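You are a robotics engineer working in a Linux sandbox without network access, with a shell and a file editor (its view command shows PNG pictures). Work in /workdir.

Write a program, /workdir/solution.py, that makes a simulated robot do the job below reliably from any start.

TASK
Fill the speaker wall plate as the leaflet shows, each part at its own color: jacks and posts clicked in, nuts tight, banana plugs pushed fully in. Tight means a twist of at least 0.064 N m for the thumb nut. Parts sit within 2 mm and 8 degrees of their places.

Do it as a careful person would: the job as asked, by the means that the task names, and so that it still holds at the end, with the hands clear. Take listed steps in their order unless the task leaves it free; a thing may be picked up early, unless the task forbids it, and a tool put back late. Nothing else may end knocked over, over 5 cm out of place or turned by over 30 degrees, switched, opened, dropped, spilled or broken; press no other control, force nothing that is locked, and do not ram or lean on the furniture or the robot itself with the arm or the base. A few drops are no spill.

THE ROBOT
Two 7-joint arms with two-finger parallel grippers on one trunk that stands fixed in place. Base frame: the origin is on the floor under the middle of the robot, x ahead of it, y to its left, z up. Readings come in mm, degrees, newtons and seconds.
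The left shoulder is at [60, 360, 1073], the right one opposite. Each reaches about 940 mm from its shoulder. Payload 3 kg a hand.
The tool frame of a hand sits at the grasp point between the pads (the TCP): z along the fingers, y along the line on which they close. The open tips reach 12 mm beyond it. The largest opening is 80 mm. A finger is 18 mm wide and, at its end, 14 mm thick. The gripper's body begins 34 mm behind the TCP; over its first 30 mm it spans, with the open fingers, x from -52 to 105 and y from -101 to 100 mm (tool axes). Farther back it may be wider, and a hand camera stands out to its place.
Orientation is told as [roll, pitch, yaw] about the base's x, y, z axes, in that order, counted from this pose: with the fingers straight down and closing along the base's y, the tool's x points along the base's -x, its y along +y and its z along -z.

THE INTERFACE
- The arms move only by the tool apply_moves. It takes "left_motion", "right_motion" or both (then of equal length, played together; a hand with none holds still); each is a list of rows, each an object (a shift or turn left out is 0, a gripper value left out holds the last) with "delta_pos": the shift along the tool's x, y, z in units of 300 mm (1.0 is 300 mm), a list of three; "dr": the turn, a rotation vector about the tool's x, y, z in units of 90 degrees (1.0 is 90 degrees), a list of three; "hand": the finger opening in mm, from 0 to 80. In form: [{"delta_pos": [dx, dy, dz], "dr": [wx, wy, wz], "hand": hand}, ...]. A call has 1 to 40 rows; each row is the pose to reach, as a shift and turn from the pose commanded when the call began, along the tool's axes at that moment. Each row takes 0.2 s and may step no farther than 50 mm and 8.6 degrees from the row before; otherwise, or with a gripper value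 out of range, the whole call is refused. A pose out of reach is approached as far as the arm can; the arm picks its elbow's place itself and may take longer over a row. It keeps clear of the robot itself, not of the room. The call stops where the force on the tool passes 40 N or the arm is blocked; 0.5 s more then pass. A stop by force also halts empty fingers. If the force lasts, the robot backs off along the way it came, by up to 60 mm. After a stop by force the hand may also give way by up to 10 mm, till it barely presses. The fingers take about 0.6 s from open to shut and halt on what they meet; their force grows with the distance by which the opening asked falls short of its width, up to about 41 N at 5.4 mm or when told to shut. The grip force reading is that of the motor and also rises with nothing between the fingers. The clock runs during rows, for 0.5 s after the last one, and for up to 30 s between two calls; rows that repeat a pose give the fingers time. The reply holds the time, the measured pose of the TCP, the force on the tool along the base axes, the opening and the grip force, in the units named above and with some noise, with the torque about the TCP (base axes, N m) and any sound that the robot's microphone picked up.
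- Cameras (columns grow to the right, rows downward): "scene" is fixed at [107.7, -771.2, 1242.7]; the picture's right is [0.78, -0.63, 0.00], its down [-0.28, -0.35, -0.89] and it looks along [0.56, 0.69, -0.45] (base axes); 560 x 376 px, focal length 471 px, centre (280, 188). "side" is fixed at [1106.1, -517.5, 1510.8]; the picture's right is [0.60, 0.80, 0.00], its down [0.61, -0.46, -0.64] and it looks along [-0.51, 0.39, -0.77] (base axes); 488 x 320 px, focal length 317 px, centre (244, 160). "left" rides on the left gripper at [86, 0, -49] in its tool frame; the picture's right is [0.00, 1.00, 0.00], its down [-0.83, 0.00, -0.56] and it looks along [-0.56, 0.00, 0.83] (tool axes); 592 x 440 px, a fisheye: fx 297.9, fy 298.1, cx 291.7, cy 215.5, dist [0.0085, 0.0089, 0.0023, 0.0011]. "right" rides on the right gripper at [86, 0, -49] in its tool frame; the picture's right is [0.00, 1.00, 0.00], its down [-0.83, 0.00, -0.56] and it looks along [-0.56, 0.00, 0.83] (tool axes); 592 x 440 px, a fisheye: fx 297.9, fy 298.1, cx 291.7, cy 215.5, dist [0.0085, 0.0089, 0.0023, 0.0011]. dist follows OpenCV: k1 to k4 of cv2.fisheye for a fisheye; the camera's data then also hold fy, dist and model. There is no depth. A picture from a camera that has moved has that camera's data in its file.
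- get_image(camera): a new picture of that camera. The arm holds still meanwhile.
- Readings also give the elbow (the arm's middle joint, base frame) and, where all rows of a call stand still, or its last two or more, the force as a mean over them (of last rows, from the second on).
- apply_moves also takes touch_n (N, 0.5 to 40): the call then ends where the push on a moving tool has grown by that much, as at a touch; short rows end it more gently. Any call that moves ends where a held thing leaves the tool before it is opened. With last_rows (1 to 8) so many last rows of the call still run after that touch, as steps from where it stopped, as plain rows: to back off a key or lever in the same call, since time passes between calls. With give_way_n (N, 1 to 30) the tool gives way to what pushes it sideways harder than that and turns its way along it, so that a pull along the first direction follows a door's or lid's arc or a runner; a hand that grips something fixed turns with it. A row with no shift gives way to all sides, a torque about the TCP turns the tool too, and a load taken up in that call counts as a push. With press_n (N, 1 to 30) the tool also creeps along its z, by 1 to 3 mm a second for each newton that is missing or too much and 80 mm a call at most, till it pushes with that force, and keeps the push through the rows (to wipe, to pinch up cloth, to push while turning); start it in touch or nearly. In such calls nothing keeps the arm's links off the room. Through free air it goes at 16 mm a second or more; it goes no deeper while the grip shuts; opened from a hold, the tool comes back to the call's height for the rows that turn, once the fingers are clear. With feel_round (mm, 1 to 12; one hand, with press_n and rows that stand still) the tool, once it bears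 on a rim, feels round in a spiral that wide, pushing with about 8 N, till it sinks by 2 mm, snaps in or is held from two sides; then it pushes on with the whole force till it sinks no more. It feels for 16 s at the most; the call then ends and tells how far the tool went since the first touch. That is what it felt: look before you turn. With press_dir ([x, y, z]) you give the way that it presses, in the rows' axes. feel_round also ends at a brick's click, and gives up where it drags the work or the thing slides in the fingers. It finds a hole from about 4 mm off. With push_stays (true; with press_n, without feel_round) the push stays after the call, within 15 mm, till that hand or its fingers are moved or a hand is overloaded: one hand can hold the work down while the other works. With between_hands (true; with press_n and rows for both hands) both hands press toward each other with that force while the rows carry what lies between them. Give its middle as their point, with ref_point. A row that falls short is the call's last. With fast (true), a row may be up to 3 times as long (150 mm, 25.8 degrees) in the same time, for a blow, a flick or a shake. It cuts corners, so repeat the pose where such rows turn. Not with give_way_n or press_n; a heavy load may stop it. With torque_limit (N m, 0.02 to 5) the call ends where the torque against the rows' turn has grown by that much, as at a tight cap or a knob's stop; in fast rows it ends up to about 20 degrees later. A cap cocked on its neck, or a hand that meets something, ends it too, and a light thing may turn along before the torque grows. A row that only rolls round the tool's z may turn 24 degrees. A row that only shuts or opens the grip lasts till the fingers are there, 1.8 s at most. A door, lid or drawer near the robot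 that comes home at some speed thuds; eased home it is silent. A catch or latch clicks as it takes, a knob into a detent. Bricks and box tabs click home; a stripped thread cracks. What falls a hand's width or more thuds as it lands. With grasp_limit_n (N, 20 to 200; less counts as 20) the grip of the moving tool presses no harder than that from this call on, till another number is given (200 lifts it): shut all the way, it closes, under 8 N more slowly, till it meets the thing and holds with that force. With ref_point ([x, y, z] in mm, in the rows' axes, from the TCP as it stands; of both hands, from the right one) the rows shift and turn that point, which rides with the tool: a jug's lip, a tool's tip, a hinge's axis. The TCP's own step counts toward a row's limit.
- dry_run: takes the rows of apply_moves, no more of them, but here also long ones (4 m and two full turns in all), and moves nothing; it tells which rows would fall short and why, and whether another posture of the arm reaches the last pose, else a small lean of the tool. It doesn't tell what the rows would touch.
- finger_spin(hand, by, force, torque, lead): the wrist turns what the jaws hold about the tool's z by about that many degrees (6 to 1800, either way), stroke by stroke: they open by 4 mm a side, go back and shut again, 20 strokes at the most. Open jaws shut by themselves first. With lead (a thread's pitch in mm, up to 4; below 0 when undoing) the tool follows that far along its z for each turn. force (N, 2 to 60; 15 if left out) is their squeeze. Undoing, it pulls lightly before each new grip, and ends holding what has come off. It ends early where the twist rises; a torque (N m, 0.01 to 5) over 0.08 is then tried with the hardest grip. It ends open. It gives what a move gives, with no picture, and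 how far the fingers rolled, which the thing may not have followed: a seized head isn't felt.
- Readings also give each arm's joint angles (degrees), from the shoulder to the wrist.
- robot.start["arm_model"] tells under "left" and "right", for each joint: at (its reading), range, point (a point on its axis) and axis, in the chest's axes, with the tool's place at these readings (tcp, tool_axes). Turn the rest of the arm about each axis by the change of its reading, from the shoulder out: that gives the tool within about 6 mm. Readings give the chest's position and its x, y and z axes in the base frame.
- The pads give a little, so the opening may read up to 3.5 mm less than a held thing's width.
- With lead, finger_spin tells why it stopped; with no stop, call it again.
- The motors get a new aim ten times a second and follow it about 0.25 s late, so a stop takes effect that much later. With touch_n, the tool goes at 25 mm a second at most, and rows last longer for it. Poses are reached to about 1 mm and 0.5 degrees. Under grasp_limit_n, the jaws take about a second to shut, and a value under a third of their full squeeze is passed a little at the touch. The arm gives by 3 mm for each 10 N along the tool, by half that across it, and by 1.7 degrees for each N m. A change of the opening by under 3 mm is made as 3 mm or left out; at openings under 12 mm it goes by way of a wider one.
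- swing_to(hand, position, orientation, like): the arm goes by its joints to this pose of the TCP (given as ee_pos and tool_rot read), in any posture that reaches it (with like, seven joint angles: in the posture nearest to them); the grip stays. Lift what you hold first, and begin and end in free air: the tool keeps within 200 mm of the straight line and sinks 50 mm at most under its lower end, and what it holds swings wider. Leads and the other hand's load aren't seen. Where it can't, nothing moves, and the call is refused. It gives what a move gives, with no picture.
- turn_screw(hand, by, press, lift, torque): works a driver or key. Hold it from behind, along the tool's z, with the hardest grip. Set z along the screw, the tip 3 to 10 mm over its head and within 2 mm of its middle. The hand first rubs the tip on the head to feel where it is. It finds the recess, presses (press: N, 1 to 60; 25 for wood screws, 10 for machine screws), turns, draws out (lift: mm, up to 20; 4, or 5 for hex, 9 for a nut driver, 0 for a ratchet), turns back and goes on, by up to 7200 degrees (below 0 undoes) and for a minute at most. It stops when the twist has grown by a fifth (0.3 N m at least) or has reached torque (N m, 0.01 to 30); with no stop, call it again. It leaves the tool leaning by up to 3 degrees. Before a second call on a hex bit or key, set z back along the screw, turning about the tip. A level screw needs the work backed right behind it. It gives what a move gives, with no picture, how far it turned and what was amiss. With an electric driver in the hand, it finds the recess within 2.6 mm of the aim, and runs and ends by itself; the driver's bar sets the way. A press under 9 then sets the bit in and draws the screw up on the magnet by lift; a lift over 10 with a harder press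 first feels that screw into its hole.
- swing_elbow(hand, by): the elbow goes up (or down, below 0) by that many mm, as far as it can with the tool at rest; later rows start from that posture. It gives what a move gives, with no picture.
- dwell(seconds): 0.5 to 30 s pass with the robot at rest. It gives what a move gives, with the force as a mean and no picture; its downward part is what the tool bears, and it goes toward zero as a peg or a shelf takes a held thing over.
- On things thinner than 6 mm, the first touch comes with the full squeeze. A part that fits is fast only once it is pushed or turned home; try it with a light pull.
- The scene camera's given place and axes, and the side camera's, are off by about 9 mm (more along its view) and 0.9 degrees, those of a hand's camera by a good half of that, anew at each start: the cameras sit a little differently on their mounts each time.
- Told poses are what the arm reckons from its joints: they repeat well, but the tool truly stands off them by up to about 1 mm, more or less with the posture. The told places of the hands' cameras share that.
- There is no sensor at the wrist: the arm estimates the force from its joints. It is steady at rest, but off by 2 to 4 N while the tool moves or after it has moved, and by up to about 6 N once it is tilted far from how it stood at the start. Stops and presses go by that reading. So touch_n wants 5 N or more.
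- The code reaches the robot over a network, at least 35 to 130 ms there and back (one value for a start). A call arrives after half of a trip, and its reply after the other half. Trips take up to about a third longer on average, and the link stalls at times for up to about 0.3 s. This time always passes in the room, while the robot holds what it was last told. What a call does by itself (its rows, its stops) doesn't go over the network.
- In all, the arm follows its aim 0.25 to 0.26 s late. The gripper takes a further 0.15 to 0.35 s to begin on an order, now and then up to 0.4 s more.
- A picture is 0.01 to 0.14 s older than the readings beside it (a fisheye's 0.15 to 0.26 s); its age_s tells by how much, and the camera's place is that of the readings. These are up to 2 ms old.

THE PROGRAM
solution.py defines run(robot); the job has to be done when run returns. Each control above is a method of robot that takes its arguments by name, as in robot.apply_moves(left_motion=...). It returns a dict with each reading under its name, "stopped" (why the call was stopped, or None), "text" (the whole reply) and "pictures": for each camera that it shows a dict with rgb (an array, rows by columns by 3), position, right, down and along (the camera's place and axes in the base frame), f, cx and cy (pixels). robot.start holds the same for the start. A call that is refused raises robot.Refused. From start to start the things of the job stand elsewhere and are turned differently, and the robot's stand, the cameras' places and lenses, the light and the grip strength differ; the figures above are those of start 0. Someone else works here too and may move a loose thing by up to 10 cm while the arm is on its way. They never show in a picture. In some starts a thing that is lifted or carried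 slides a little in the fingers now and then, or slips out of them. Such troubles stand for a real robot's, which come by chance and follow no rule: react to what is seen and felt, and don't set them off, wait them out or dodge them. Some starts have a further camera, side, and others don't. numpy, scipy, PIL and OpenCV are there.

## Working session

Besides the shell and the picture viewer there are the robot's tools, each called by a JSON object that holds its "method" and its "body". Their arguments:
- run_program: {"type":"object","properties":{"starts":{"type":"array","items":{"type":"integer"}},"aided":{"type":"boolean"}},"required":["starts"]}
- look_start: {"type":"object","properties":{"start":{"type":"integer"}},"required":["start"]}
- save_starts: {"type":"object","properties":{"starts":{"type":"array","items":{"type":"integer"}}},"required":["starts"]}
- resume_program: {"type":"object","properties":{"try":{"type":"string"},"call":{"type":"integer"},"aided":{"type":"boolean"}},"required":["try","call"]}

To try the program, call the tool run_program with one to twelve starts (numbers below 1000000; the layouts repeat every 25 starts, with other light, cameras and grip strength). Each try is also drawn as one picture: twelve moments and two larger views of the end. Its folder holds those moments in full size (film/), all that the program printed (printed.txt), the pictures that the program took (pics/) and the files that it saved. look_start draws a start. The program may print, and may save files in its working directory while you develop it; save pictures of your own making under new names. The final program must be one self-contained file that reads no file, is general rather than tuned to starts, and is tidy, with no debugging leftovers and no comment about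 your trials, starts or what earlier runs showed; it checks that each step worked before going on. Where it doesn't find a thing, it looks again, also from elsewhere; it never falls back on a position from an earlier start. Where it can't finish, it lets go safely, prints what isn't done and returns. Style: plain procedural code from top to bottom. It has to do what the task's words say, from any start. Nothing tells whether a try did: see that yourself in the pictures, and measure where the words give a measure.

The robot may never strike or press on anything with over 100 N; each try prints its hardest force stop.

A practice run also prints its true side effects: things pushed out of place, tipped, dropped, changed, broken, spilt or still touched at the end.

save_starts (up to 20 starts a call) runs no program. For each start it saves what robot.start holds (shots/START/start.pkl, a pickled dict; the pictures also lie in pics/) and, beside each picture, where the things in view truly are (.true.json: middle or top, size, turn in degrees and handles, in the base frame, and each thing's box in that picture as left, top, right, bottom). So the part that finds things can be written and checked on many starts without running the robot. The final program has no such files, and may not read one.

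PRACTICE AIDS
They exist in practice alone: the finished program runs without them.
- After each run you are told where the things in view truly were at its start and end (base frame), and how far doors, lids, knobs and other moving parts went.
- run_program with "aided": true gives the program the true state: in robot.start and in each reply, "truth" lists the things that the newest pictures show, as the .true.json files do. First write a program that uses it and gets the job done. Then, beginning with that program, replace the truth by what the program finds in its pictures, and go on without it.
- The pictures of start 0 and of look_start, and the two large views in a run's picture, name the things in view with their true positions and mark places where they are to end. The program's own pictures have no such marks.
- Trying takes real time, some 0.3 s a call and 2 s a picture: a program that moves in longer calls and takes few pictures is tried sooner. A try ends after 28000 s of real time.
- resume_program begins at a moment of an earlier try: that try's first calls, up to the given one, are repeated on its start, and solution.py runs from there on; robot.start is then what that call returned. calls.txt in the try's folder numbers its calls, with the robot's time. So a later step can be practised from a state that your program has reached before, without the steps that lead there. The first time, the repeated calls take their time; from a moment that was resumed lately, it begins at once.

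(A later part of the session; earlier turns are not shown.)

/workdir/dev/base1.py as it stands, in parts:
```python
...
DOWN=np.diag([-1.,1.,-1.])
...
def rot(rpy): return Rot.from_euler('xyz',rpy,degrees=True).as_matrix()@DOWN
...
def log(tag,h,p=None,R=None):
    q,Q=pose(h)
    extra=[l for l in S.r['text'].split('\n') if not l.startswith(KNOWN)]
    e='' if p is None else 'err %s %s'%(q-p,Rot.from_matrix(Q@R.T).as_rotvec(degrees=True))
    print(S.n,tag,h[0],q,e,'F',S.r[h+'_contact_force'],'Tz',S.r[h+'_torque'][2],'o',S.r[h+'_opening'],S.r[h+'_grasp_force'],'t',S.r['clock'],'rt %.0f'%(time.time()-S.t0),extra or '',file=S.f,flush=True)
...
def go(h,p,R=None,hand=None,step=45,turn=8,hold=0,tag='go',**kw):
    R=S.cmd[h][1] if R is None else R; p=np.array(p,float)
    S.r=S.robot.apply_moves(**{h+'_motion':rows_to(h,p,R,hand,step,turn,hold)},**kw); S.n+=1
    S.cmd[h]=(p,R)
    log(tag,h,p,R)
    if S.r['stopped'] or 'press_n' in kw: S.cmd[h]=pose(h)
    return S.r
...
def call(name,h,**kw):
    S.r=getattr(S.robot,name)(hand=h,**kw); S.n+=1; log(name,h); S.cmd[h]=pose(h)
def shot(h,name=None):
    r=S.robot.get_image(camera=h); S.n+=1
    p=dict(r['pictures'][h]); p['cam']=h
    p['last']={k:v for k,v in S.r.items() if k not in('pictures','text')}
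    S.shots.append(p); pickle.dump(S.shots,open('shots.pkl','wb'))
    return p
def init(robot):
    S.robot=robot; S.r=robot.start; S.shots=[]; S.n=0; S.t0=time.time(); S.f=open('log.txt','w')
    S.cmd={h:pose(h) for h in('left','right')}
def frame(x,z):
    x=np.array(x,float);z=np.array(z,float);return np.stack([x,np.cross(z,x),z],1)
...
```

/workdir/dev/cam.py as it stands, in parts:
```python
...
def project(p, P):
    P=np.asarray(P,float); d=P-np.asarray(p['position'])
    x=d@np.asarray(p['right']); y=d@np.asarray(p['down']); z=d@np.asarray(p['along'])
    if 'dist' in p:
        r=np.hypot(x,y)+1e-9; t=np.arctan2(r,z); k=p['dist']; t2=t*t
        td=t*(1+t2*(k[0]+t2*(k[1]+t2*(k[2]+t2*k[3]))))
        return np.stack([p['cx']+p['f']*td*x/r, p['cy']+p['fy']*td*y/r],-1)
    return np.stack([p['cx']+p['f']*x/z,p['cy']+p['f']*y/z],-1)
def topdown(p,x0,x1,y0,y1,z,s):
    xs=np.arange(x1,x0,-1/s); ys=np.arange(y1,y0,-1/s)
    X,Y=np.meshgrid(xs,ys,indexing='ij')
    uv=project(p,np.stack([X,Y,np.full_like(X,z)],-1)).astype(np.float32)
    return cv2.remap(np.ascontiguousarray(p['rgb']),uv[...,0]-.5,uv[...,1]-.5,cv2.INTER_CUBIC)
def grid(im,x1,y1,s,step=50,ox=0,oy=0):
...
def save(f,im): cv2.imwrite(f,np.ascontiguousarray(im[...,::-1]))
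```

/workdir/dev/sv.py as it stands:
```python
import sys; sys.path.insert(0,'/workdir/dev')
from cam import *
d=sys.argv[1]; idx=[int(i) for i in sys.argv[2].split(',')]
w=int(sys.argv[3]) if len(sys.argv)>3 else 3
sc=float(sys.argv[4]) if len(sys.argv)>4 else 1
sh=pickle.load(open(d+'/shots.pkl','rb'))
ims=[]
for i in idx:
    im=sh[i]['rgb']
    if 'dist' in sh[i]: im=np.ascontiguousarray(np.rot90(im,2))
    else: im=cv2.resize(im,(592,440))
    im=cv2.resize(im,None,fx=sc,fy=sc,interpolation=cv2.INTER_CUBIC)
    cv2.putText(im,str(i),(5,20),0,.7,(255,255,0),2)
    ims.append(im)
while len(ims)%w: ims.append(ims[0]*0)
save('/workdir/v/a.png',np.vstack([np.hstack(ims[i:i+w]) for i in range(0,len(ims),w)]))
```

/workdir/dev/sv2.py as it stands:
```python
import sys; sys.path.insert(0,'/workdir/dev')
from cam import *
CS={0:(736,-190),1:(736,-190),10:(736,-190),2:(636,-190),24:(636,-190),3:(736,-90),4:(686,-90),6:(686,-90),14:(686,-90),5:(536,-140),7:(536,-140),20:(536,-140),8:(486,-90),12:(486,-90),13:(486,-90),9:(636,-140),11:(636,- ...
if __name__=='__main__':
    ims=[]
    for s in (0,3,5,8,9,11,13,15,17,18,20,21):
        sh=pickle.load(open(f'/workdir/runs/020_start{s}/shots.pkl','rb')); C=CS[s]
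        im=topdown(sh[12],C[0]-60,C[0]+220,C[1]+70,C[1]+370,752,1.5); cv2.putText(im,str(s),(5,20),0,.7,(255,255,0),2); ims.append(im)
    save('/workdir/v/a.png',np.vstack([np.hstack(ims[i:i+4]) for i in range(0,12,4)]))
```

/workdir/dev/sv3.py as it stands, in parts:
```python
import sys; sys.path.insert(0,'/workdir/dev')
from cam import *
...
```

```bash
cd /workdir; cat > dev/fitk2.py <<'E'
import pickle,numpy as np
from scipy.optimize import least_squares
np.set_printoptions(precision=3,suppress=True,linewidth=200)
S=pickle.load(open('dev/kdata.pkl','rb'))
U=np.array([1000]*3+[57.3]*3)
def Cm(x,J): return (J@np.diag(1/np.exp(x[:7]))@J.T+np.diag([x[7],x[7],x[8],x[9],x[9],x[9]])*1e-3)*U[:,None]
def res(x):
    o=[]
    for s,h,g in S:
        e=np.array([np.linalg.solve(Cm(x,J),d)-W for d,W,J,p in g[1:11]]); e-=e.mean(0)
        o.append((e/[1,1,1,.1,.1,.1]).ravel())
    return np.r_[np.concatenate(o),(x[:7]-np.log([600,600,600,600,250,150,50]))*.5,x[7:]*5]
r=least_squares(res,np.r_[np.log([600,600,600,600,250,150,50]),.01,.01,1],loss='soft_l1');x=r.x
print(np.exp(x[:7]),x[7:],np.std(r.fun))
for s,h,g in S:
    d,W,J,p=g[4]; v=Cm(x,J)@[0,0,20,0,0,0]; rad=p[:2]-[60,360 if h=='left' else -360];n=np.linalg.norm(rad);rad/=n;t=np.array([-rad[1],rad[0]])
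    print(h,round(n),round(p[2]),'rad %.2f tan %.2f z %.2f  pitch %.2f roll %.2f'%(v[:2]@rad,v[:2]@t,v[2],v[3:5]@t,v[3:5]@rad))
E
python3 dev/fitk2.py
```

```text
[2659.787 4650.296 1546.703 1323.727  435.3   1140.134   36.006] [ 0.178  0.361 13.192] 2.523737316195934
left 671 787 rad 3.81 tan -0.11 z 11.67  pitch -0.60 roll -0.01
left 491 752 rad 3.27 tan -0.01 z 9.54  pitch -0.45 roll 0.00
right 576 787 rad 3.63 tan 0.07 z 10.60  pitch -0.53 roll -0.00
right 535 787 rad 3.49 tan 0.05 z 10.16  pitch -0.50 roll -0.01
right 591 752 rad 3.68 tan 0.16 z 10.55  pitch -0.52 roll 0.00
left 710 787 rad 3.77 tan -0.20 z 12.16  pitch -0.62 roll -0.02
right 519 787 rad 3.43 tan 0.03 z 9.99  pitch -0.49 roll -0.01
right 600 752 rad 3.72 tan 0.17 z 10.66  pitch -0.53 roll 0.00
left 639 787 rad 3.71 tan -0.29 z 11.24  pitch -0.56 roll -0.01
right 625 787 rad 3.75 tan 0.07 z 11.14  pitch -0.56 roll 0.00
right 661 752 rad 3.89 tan 0.13 z 11.40  pitch -0.58 roll 0.01
left 780 787 rad 3.50 tan 0.15 z 13.13  pitch -0.67 roll -0.03
```

```bash
cd /workdir; cat > dev/far.py <<'E'
import json,glob,numpy as np
for s in range(25):
    T={}
    for f in glob.glob(f'/workdir/shots/{s}/pics/*.true.json'):
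        for t in json.load(open(f))['things']: T[(t['name'],tuple(t['centre']))]=t
    o=[]
    for (n,c),t in T.items():
        dl=np.hypot(c[0]-60,c[1]-360);dr=np.hypot(c[0]-60,c[1]+360)
        if min(dl,dr)>785:o.append('%s(%d,%d) %d/%d t%d'%(n.split()[1],c[0],c[1],dl,dr,t['tilt']))
    print(s,len(T),o)
E
python3 dev/far.py; cat > dev/e28.py <<'E'
def run(robot):
    init(robot); L,R='left','right'
    P=np.array([480,-160,1000.])
    go(R,P,rot([0,0,0]),hand=30)
    look=np.array([0,-1.,0]); up=np.array([0,0,1.]); a=np.radians(34)
    z=look*np.cos(a)-up*np.sin(a); x=-(look*np.sin(a)+up*np.cos(a))
    z=look*np.cos(a)+np.array([1.,0,0])*np.sin(a); x=-look*np.sin(a)+np.array([1.,0,0])*np.cos(a); 
    z=look*np.cos(a)+np.array([-1.,0,0])*np.sin(a); x=-look*np.sin(a)+np.array([-1.,0,0])*np.cos(a)
    Rl=frame(x,z); cam=P+[0,290,36]
    go(L,[420,330,1050],rot([0,0,0]))
    call('swing_to',L,position=list(cam-Rl@[86,0,-49]),orientation=list(Rot.from_matrix(Rl@DOWN).as_euler('xyz',degrees=True)))
    for yaw in (0,45,90,135,0,-45,-90,-135):
        go(R,P,rot([0,0,yaw]),hold=1); shot(L)
    go(R,P,rot([0,0,-90]),hand=80,hold=4); shot(L)
    go(R,P,rot([0,0,-90]),hand=0,hold=6); shot(L)
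E
cat dev/base1.py dev/e28.py > solution.py
```

```text
0 16 ['bushing(870,-192) 980/827 t0', 'post(850,81) 837/904 t90']
1 16 []
2 16 []
3 16 []
4 16 ['bushing(817,105) 798/888 t0']
5 16 []
6 16 ['bushing(810,-23) 842/822 t0']
7 16 []
8 16 []
9 16 []
10 16 ['bushing(873,136) 843/952 t0']
11 16 []
12 16 []
13 16 []
14 16 []
15 16 ['post(828,5) 846/850 t90']
16 16 ['bushing(872,81) 858/924 t0']
17 16 []
18 16 []
19 16 []
20 16 []
21 16 []
22 16 ['bushing(816,40) 820/855 t0']
23 16 []
24 16 []
```

{"method": "run_program", "body": {"starts": [22], "aided": true}}

```text
start 22: the program ran to its end; ended at 29 s after 23 calls; force stops 0; side effects: none; picture: runs/032_start22/film.png
truly, at the start (base frame, mm): insulating bushing middle [567.0, -68.0, 747.0], turned -163.0 degrees; banana plug middle [710.0, -463.0, 767.0], turned -90.0 degrees; insulating bushing middle [564.0, 4.0, 747.0], turned 175.0 degrees; banana plug middle [710.0, -371.0, 767.0], turned -90.0 degrees; insulating bushing middle [508.0, 40.0, 747.0], turned 159.0 degrees; banana plug middle [710.0, -509.0, 767.0], turned -90.0 degrees; insulating bushing middle [816.0, 40.0, 747.0], turned -178.0 degrees; banana plug middle [710.0, -417.0, 767.0], turned -90.0 degrees; binding post middle [675.0, 37.0, 762.0], turned -90.0 degrees; thumb nut middle [512.0, -320.0, 748.0], turned 2.0 degrees; binding post middle [675.0, 129.0, 762.0], turned -90.0 degrees; thumb nut middle [594.0, -532.0, 748.0], turned -78.0 degrees; binding post middle [715.0, -21.0, 749.0], turned -123.0 degrees; thumb nut middle [516.0, -240.0, 748.0], turned -178.0 degrees; binding post middle [675.0, 83.0, 762.0], turned -90.0 degrees; thumb nut middle [558.0, -376.0, 748.0], turned 110.0 degrees
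truly, at the end (base frame, mm): insulating bushing middle [567.0, -68.0, 747.0], turned -163.0 degrees; banana plug middle [710.0, -463.0, 767.0], turned -90.0 degrees; insulating bushing middle [564.0, 4.0, 747.0], turned 175.0 degrees; banana plug middle [710.0, -371.0, 767.0], turned -90.0 degrees; insulating bushing middle [508.0, 40.0, 747.0], turned 159.0 degrees; banana plug middle [710.0, -509.0, 767.0], turned -90.0 degrees; insulating bushing middle [816.0, 40.0, 747.0], turned -178.0 degrees; banana plug middle [710.0, -417.0, 767.0], turned -90.0 degrees; binding post middle [675.0, 37.0, 762.0], turned -90.0 degrees; thumb nut middle [512.0, -320.0, 748.0], turned 2.0 degrees; binding post middle [675.0, 129.0, 762.0], turned -90.0 degrees; thumb nut middle [594.0, -532.0, 748.0], turned -78.0 degrees; binding post middle [715.0, -21.0, 749.0], turned -123.0 degrees; thumb nut middle [516.0, -240.0, 748.0], turned -178.0 degrees; binding post middle [675.0, 83.0, 762.0], turned -90.0 degrees; thumb nut middle [558.0, -376.0, 748.0], turned 110.0 degrees
```

```bash
cd /workdir; cut -c1-150 runs/032_start22/log.txt | head -5; python3 dev/sv.py runs/032_start22 0,1,2,5,6,9 3
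```

```text
1 go r [ 479.8 -160.3  999.9] err [-0.2 -0.3 -0.1] [-0.2  0.  -0.2] F [-0.7, -0.8, -0.1] Tz 0.02 o 29.8 0.1 t 1.9 rt 2 
2 go l [ 420.1  330.1 1049.1] err [ 0.1  0.1 -0.9] [-0.2 -0.2  0.1] F [-0.6, 1.2, 0.1] Tz -0.26 o 80.0 0.0 t 3.6 rt 4 
3 swing_to l [ 524.    41.3 1036.3]  F [-3.0, 4.2, 3.5] Tz 0.21 o 80.0 0.0 t 6.1 rt 7 
4 go r [ 479.7 -159.9 1000.1] err [-0.3  0.1  0.1] [-0.2  0.  -0.2] F [0.4, -0.8, -0.1] Tz -0.03 o 29.8 0.1 t 7.1 rt 8 
6 go r [ 480.2 -160.2 1000.1] err [ 0.2 -0.2  0.1] [-0.2 -0.1  0.2] F [-0.9, 0.6, 0.2] Tz 0.06 o 29.8 0.2 t 9.1 rt 14 
```

View /workdir/v/a.png

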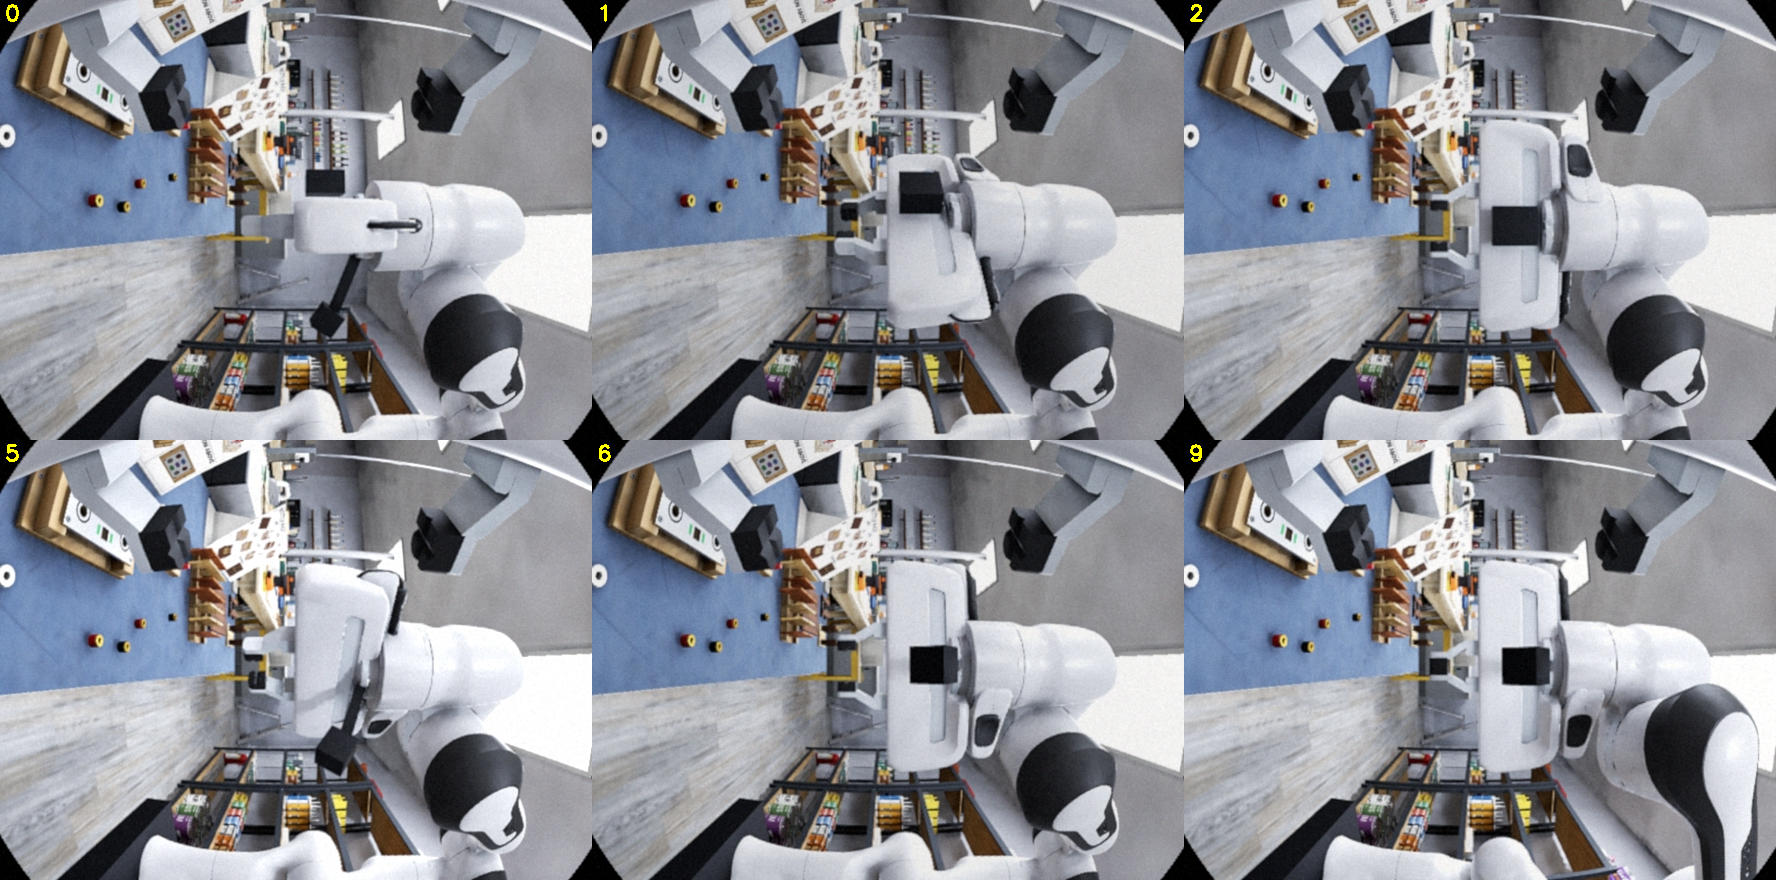

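```bash
cd /workdir; cat > dev/hand.py <<'E'
import sys; sys.path.insert(0,'/workdir/dev')
from cam import *
sh=pickle.load(open('runs/032_start22/shots.pkl','rb'))
def rect(p,yoff=0,s=3.):
    P=np.array(p['last']['right_ee_pos'])
    xs=np.arange(-150,150,1/s); zs=np.arange(230,-30,-1/s)
    Z,X=np.meshgrid(zs,xs,indexing='ij')
    uv=project(p,np.stack([P[0]+X,np.full_like(X,P[1]+yoff),P[2]+Z],-1)).astype(np.float32)
    im=cv2.remap(np.ascontiguousarray(p['rgb']),uv[...,0]-.5,uv[...,1]-.5,cv2.INTER_CUBIC)
    for x in range(-140,150,20):
        c=int((x+150)*s); im[::5,c]=(255,0,0); cv2.putText(im,str(x),(c+2,12),0,.4,(255,0,0))
    for z in range(-20,230,20):
        r=int((230-z)*s); im[r,::5]=(255,0,0); cv2.putText(im,str(z),(2,r-2),0,.4,(255,0,0))
    return im
save('v/a.png',np.hstack([rect(sh[0]),rect(sh[6])]))
E
python3 dev/hand.py
```

```text
(no output)
```

View /workdir/v/a.png

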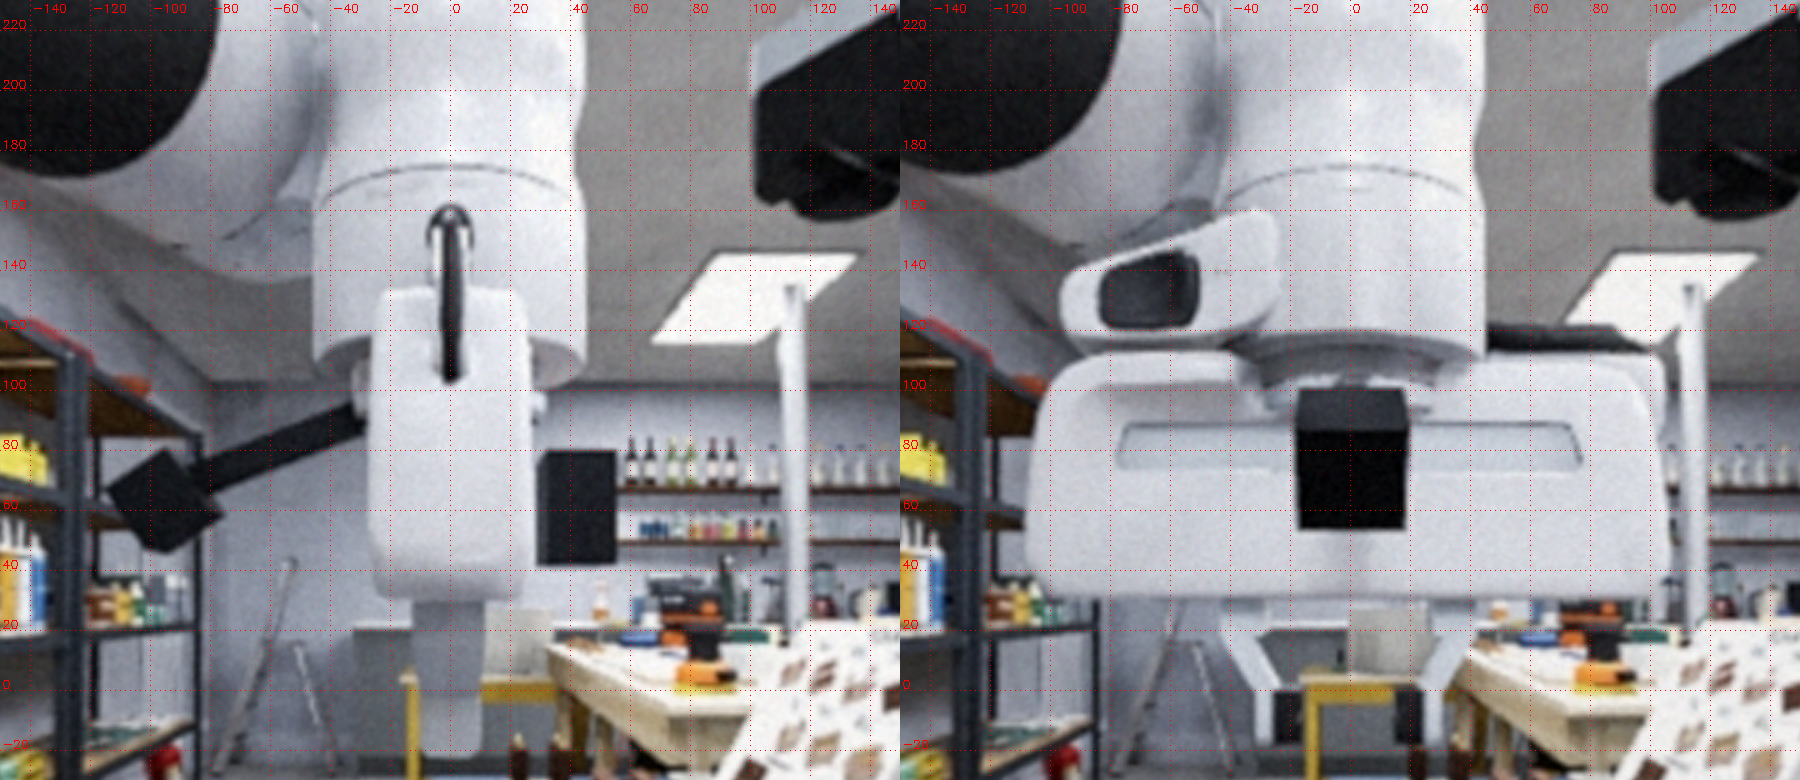

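```bash
cd /workdir; cat > dev/lay.py <<'E'
import sys; sys.path.insert(0,'/workdir/dev')
from cam import *
from sv2 import CS
ims=[]
for s in range(25):
    st=pickle.load(open(f'shots/{s}/start.pkl','rb')); C=CS[s]
    im=np.hstack([topdown(st['pictures']['left'],C[0]-250,C[0]+330,C[1],C[1]+400,740,.44),topdown(st['pictures']['right'],C[0]-250,C[0]+330,C[1]-450,C[1],740,.44)])
    im=grid(im,330,400,.44,100); cv2.putText(im,str(s),(30,240),0,.7,(255,255,0),2); ims.append(im)
save('v/a.png',np.vstack([np.hstack(ims[i:i+5]) for i in range(0,25,5)]))
E
python3 dev/lay.py
```

```text
(no output)
```

View /workdir/v/a.png

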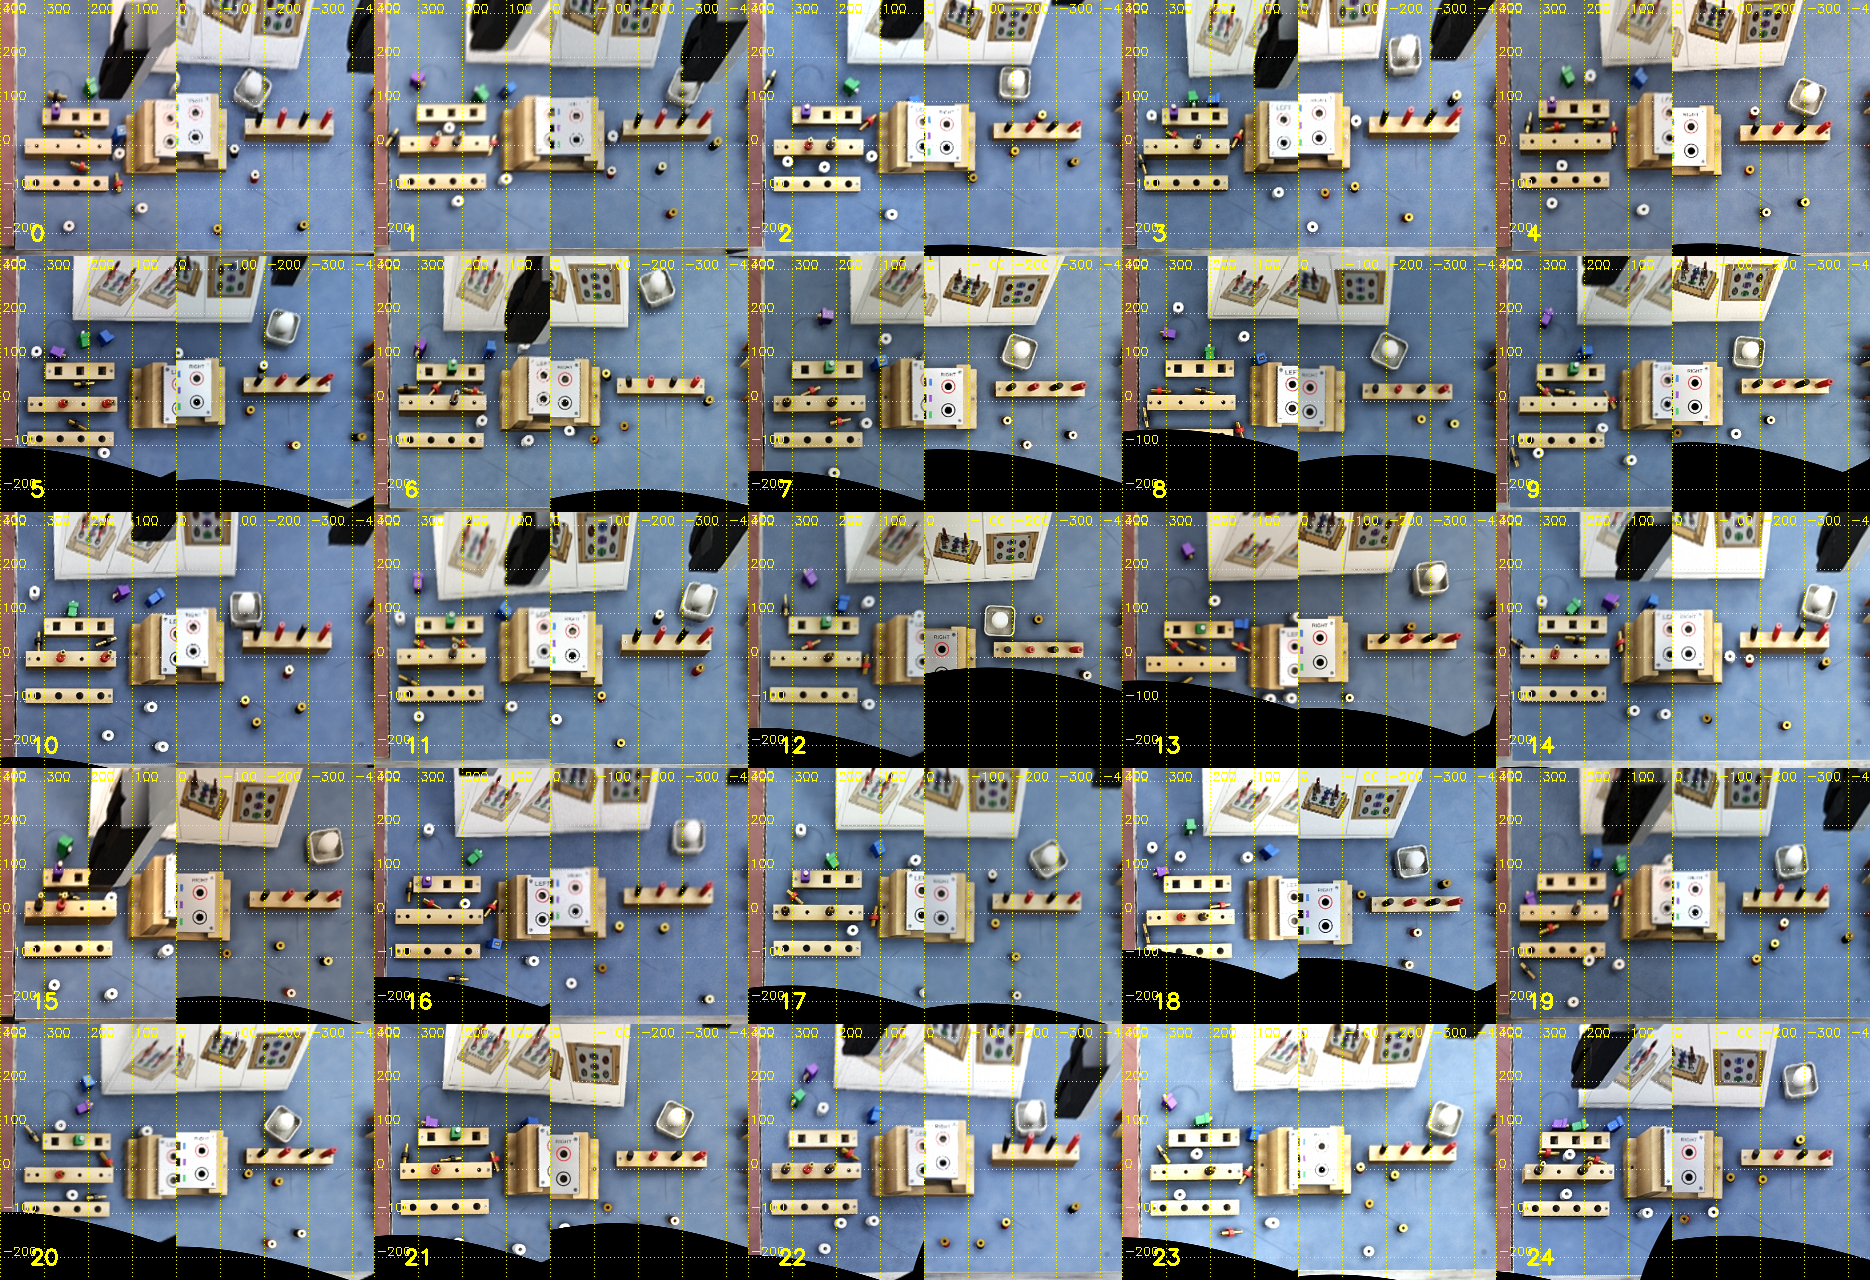

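```bash
cd /workdir; ls; ls dev; wc -l dev/*.py | tail -50; cat dev/base1.py
```

```text
dev
mont.py
pics
runs
shots
solution.py
start0
up.py
v
ba.py
ba2.py
ba8.pkl
base0.py
base1.py
cam.py
e1.py
e10.py
e11.py
e12.py
e13.py
e14.py
e15.py
e16.py
e17.py
e18.py
e19.py
e2.py
e20.py
e21.py
e22.py
e23.py
e24.py
e25.py
e26.py
e27.py
e28.py
e3.py
e4.py
e5.py
e6.py
e7.py
e8.py
e9.py
edgefit.py
far.py
fitfix.py
fitk.py
fitk2.py
fitparts.py
hand.py
kdata.pkl
lay.py
lg.sh
sv.py
sv2.py
sv3.py
t1.py
vs.py
   17 dev/ba.py
   65 dev/ba2.py
   33 dev/base0.py
   82 dev/base1.py
   26 dev/cam.py
   21 dev/e1.py
   28 dev/e10.py
    9 dev/e11.py
   30 dev/e12.py
   18 dev/e13.py
   20 dev/e14.py
   18 dev/e15.py
   16 dev/e16.py
   19 dev/e17.py
   13 dev/e18.py
   15 dev/e19.py
   30 dev/e2.py
   13 dev/e20.py
   12 dev/e21.py
   12 dev/e22.py
   12 dev/e23.py
   17 dev/e24.py
   12 dev/e25.py
   15 dev/e26.py
   34 dev/e27.py
   15 dev/e28.py
   28 dev/e3.py
   31 dev/e4.py
   21 dev/e5.py
   29 dev/e6.py
   31 dev/e7.py
   12 dev/e8.py
    9 dev/e9.py
  110 dev/edgefit.py
   10 dev/far.py
   13 dev/fitfix.py
   27 dev/fitk.py
   17 dev/fitk2.py
   35 dev/fitparts.py
   15 dev/hand.py
    9 dev/lay.py
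   16 dev/sv.py
    9 dev/sv2.py
    7 dev/sv3.py
    6 dev/t1.py
   13 dev/vs.py
 1050 total
import math, time, pickle
import numpy as np
import cv2
from scipy.spatial.transform import Rotation as Rot
np.set_printoptions(precision=1,suppress=True,linewidth=200)
DOWN=np.diag([-1.,1.,-1.])
class S: pass
def rot(rpy): return Rot.from_euler('xyz',rpy,degrees=True).as_matrix()@DOWN
def pose(h): return np.array(S.r[h+'_ee_pos'],float), rot(S.r[h+'_tool_rot'])
KNOWN=('clock','left_','right_','chest','left joints','right joints')
def log(tag,h,p=None,R=None):
    q,Q=pose(h)
    extra=[l for l in S.r['text'].split('\n') if not l.startswith(KNOWN)]
    e='' if p is None else 'err %s %s'%(q-p,Rot.from_matrix(Q@R.T).as_rotvec(degrees=True))
    print(S.n,tag,h[0],q,e,'F',S.r[h+'_contact_force'],'Tz',S.r[h+'_torque'][2],'o',S.r[h+'_opening'],S.r[h+'_grasp_force'],'t',S.r['clock'],'rt %.0f'%(time.time()-S.t0),extra or '',file=S.f,flush=True)
def rows_to(h,p,R,hand=None,step=45,turn=8,hold=0):
    p0,R0=S.cmd[h]
    d=R0.T@(np.asarray(p,float)-p0); w=Rot.from_matrix(R0.T@R).as_rotvec(degrees=True)
    n=max(1,int(np.ceil(max(np.linalg.norm(d)/step,np.linalg.norm(w)/turn))))
    rows=[]
    for i in list(range(1,n+1))+[n]*hold:
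        r={'delta_pos':(d*i/n/300).tolist(),'dr':(w*i/n/90).tolist()}
        if hand is not None: r['hand']=float(hand)
        rows.append(r)
    return rows
def go(h,p,R=None,hand=None,step=45,turn=8,hold=0,tag='go',**kw):
    R=S.cmd[h][1] if R is None else R; p=np.array(p,float)
    S.r=S.robot.apply_moves(**{h+'_motion':rows_to(h,p,R,hand,step,turn,hold)},**kw); S.n+=1
    S.cmd[h]=(p,R)
    log(tag,h,p,R)
    if S.r['stopped'] or 'press_n' in kw: S.cmd[h]=pose(h)
    return S.r
def rel(h,d,**kw): return go(h,S.cmd[h][0]+d,**kw)
def grip(h,w,**kw): return rel(h,[0,0,0],hand=w,tag='grip',**kw)
def call(name,h,**kw):
    S.r=getattr(S.robot,name)(hand=h,**kw); S.n+=1; log(name,h); S.cmd[h]=pose(h)
def shot(h,name=None):
    r=S.robot.get_image(camera=h); S.n+=1
    p=dict(r['pictures'][h]); p['cam']=h
    p['last']={k:v for k,v in S.r.items() if k not in('pictures','text')}
    S.shots.append(p); pickle.dump(S.shots,open('shots.pkl','wb'))
    return p
def init(robot):
    S.robot=robot; S.r=robot.start; S.shots=[]; S.n=0; S.t0=time.time(); S.f=open('log.txt','w')
    S.cmd={h:pose(h) for h in('left','right')}
def frame(x,z):
    x=np.array(x,float);z=np.array(z,float);return np.stack([x,np.cross(z,x),z],1)
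def fine(h,p,R=None,n=3,**kw):
    R=S.cmd[h][1] if R is None else R; p=np.array(p,float)
    go(h,p,R,**kw)
    for _ in range(n):
        q,Q=pose(h)
        if np.linalg.norm(q-p)<.25:break
        S.cmd[h]=(q,Q); go(h,p,R,tag=' fine')
    S.cmd[h]=pose(h)[0],R
def truth(h,near,r=40):
    q=S.robot.get_image(camera=h); S.n+=1
    p=dict(q['pictures'][h]); p['cam']=h
    p['last']={k:v for k,v in S.r.items() if k not in('pictures','text','truth')}
    S.shots.append(p); pickle.dump(S.shots,open('shots.pkl','wb'))
    t=q.get('truth')
    if isinstance(t,dict): t=t.get('things',t)
    try:
        for k in t:
            if np.hypot(*(np.array(k['centre'][:2])-near[:2]))<r: print('   T',{a:b for a,b in k.items() if a not in('box','size')},file=S.f,flush=True)
    except Exception as e: print('   T?',str(t)[:600],file=S.f,flush=True)
def resume(robot):
    S.robot=robot; S.r=robot.apply_moves(right_motion=[{}]); S.shots=[]; S.n=0; S.t0=time.time(); S.f=open('log.txt','w')
    S.cmd={h:pose(h) for h in('left','right')}
def roll(h,a,step=8,hold=0,**kw):
    n=int(np.ceil(abs(a)/step))
    S.r=S.robot.apply_moves(**{h+'_motion':[{'dr':[0,0,a*min(i+1,n)/n/90]} for i in range(n+hold)]},**kw); S.n+=1
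    log('roll%d yaw %.1f'%(a,S.r[h+'_tool_rot'][2]),h)
    p,R=S.cmd[h]; S.cmd[h]=(p,R@Rot.from_rotvec([0,0,a],degrees=True).as_matrix())
    if S.r['stopped']: S.cmd[h]=p,rot([0,0,S.r[h+'_tool_rot'][2]])
def meanT(h,n=8):
    T=[];F=[]
    for _ in range(n):
        r=S.robot.dwell(seconds=.5); T.append(r[h+'_torque']); F.append(r[h+'_contact_force'])
        if 'heard' in r['text']: print('   heard in dwell',r['text'][-60:],file=S.f)
    T=np.array(T); print('   meanT %s sd %s F %s yaw %s'%(np.round(T.mean(0),3).tolist(),np.round(T.std(0),3).tolist(),np.mean(F,0),r[h+'_tool_rot']),file=S.f,flush=True)
def sync(h): S.cmd[h]=pose(h)[0],S.cmd[h][1]
```

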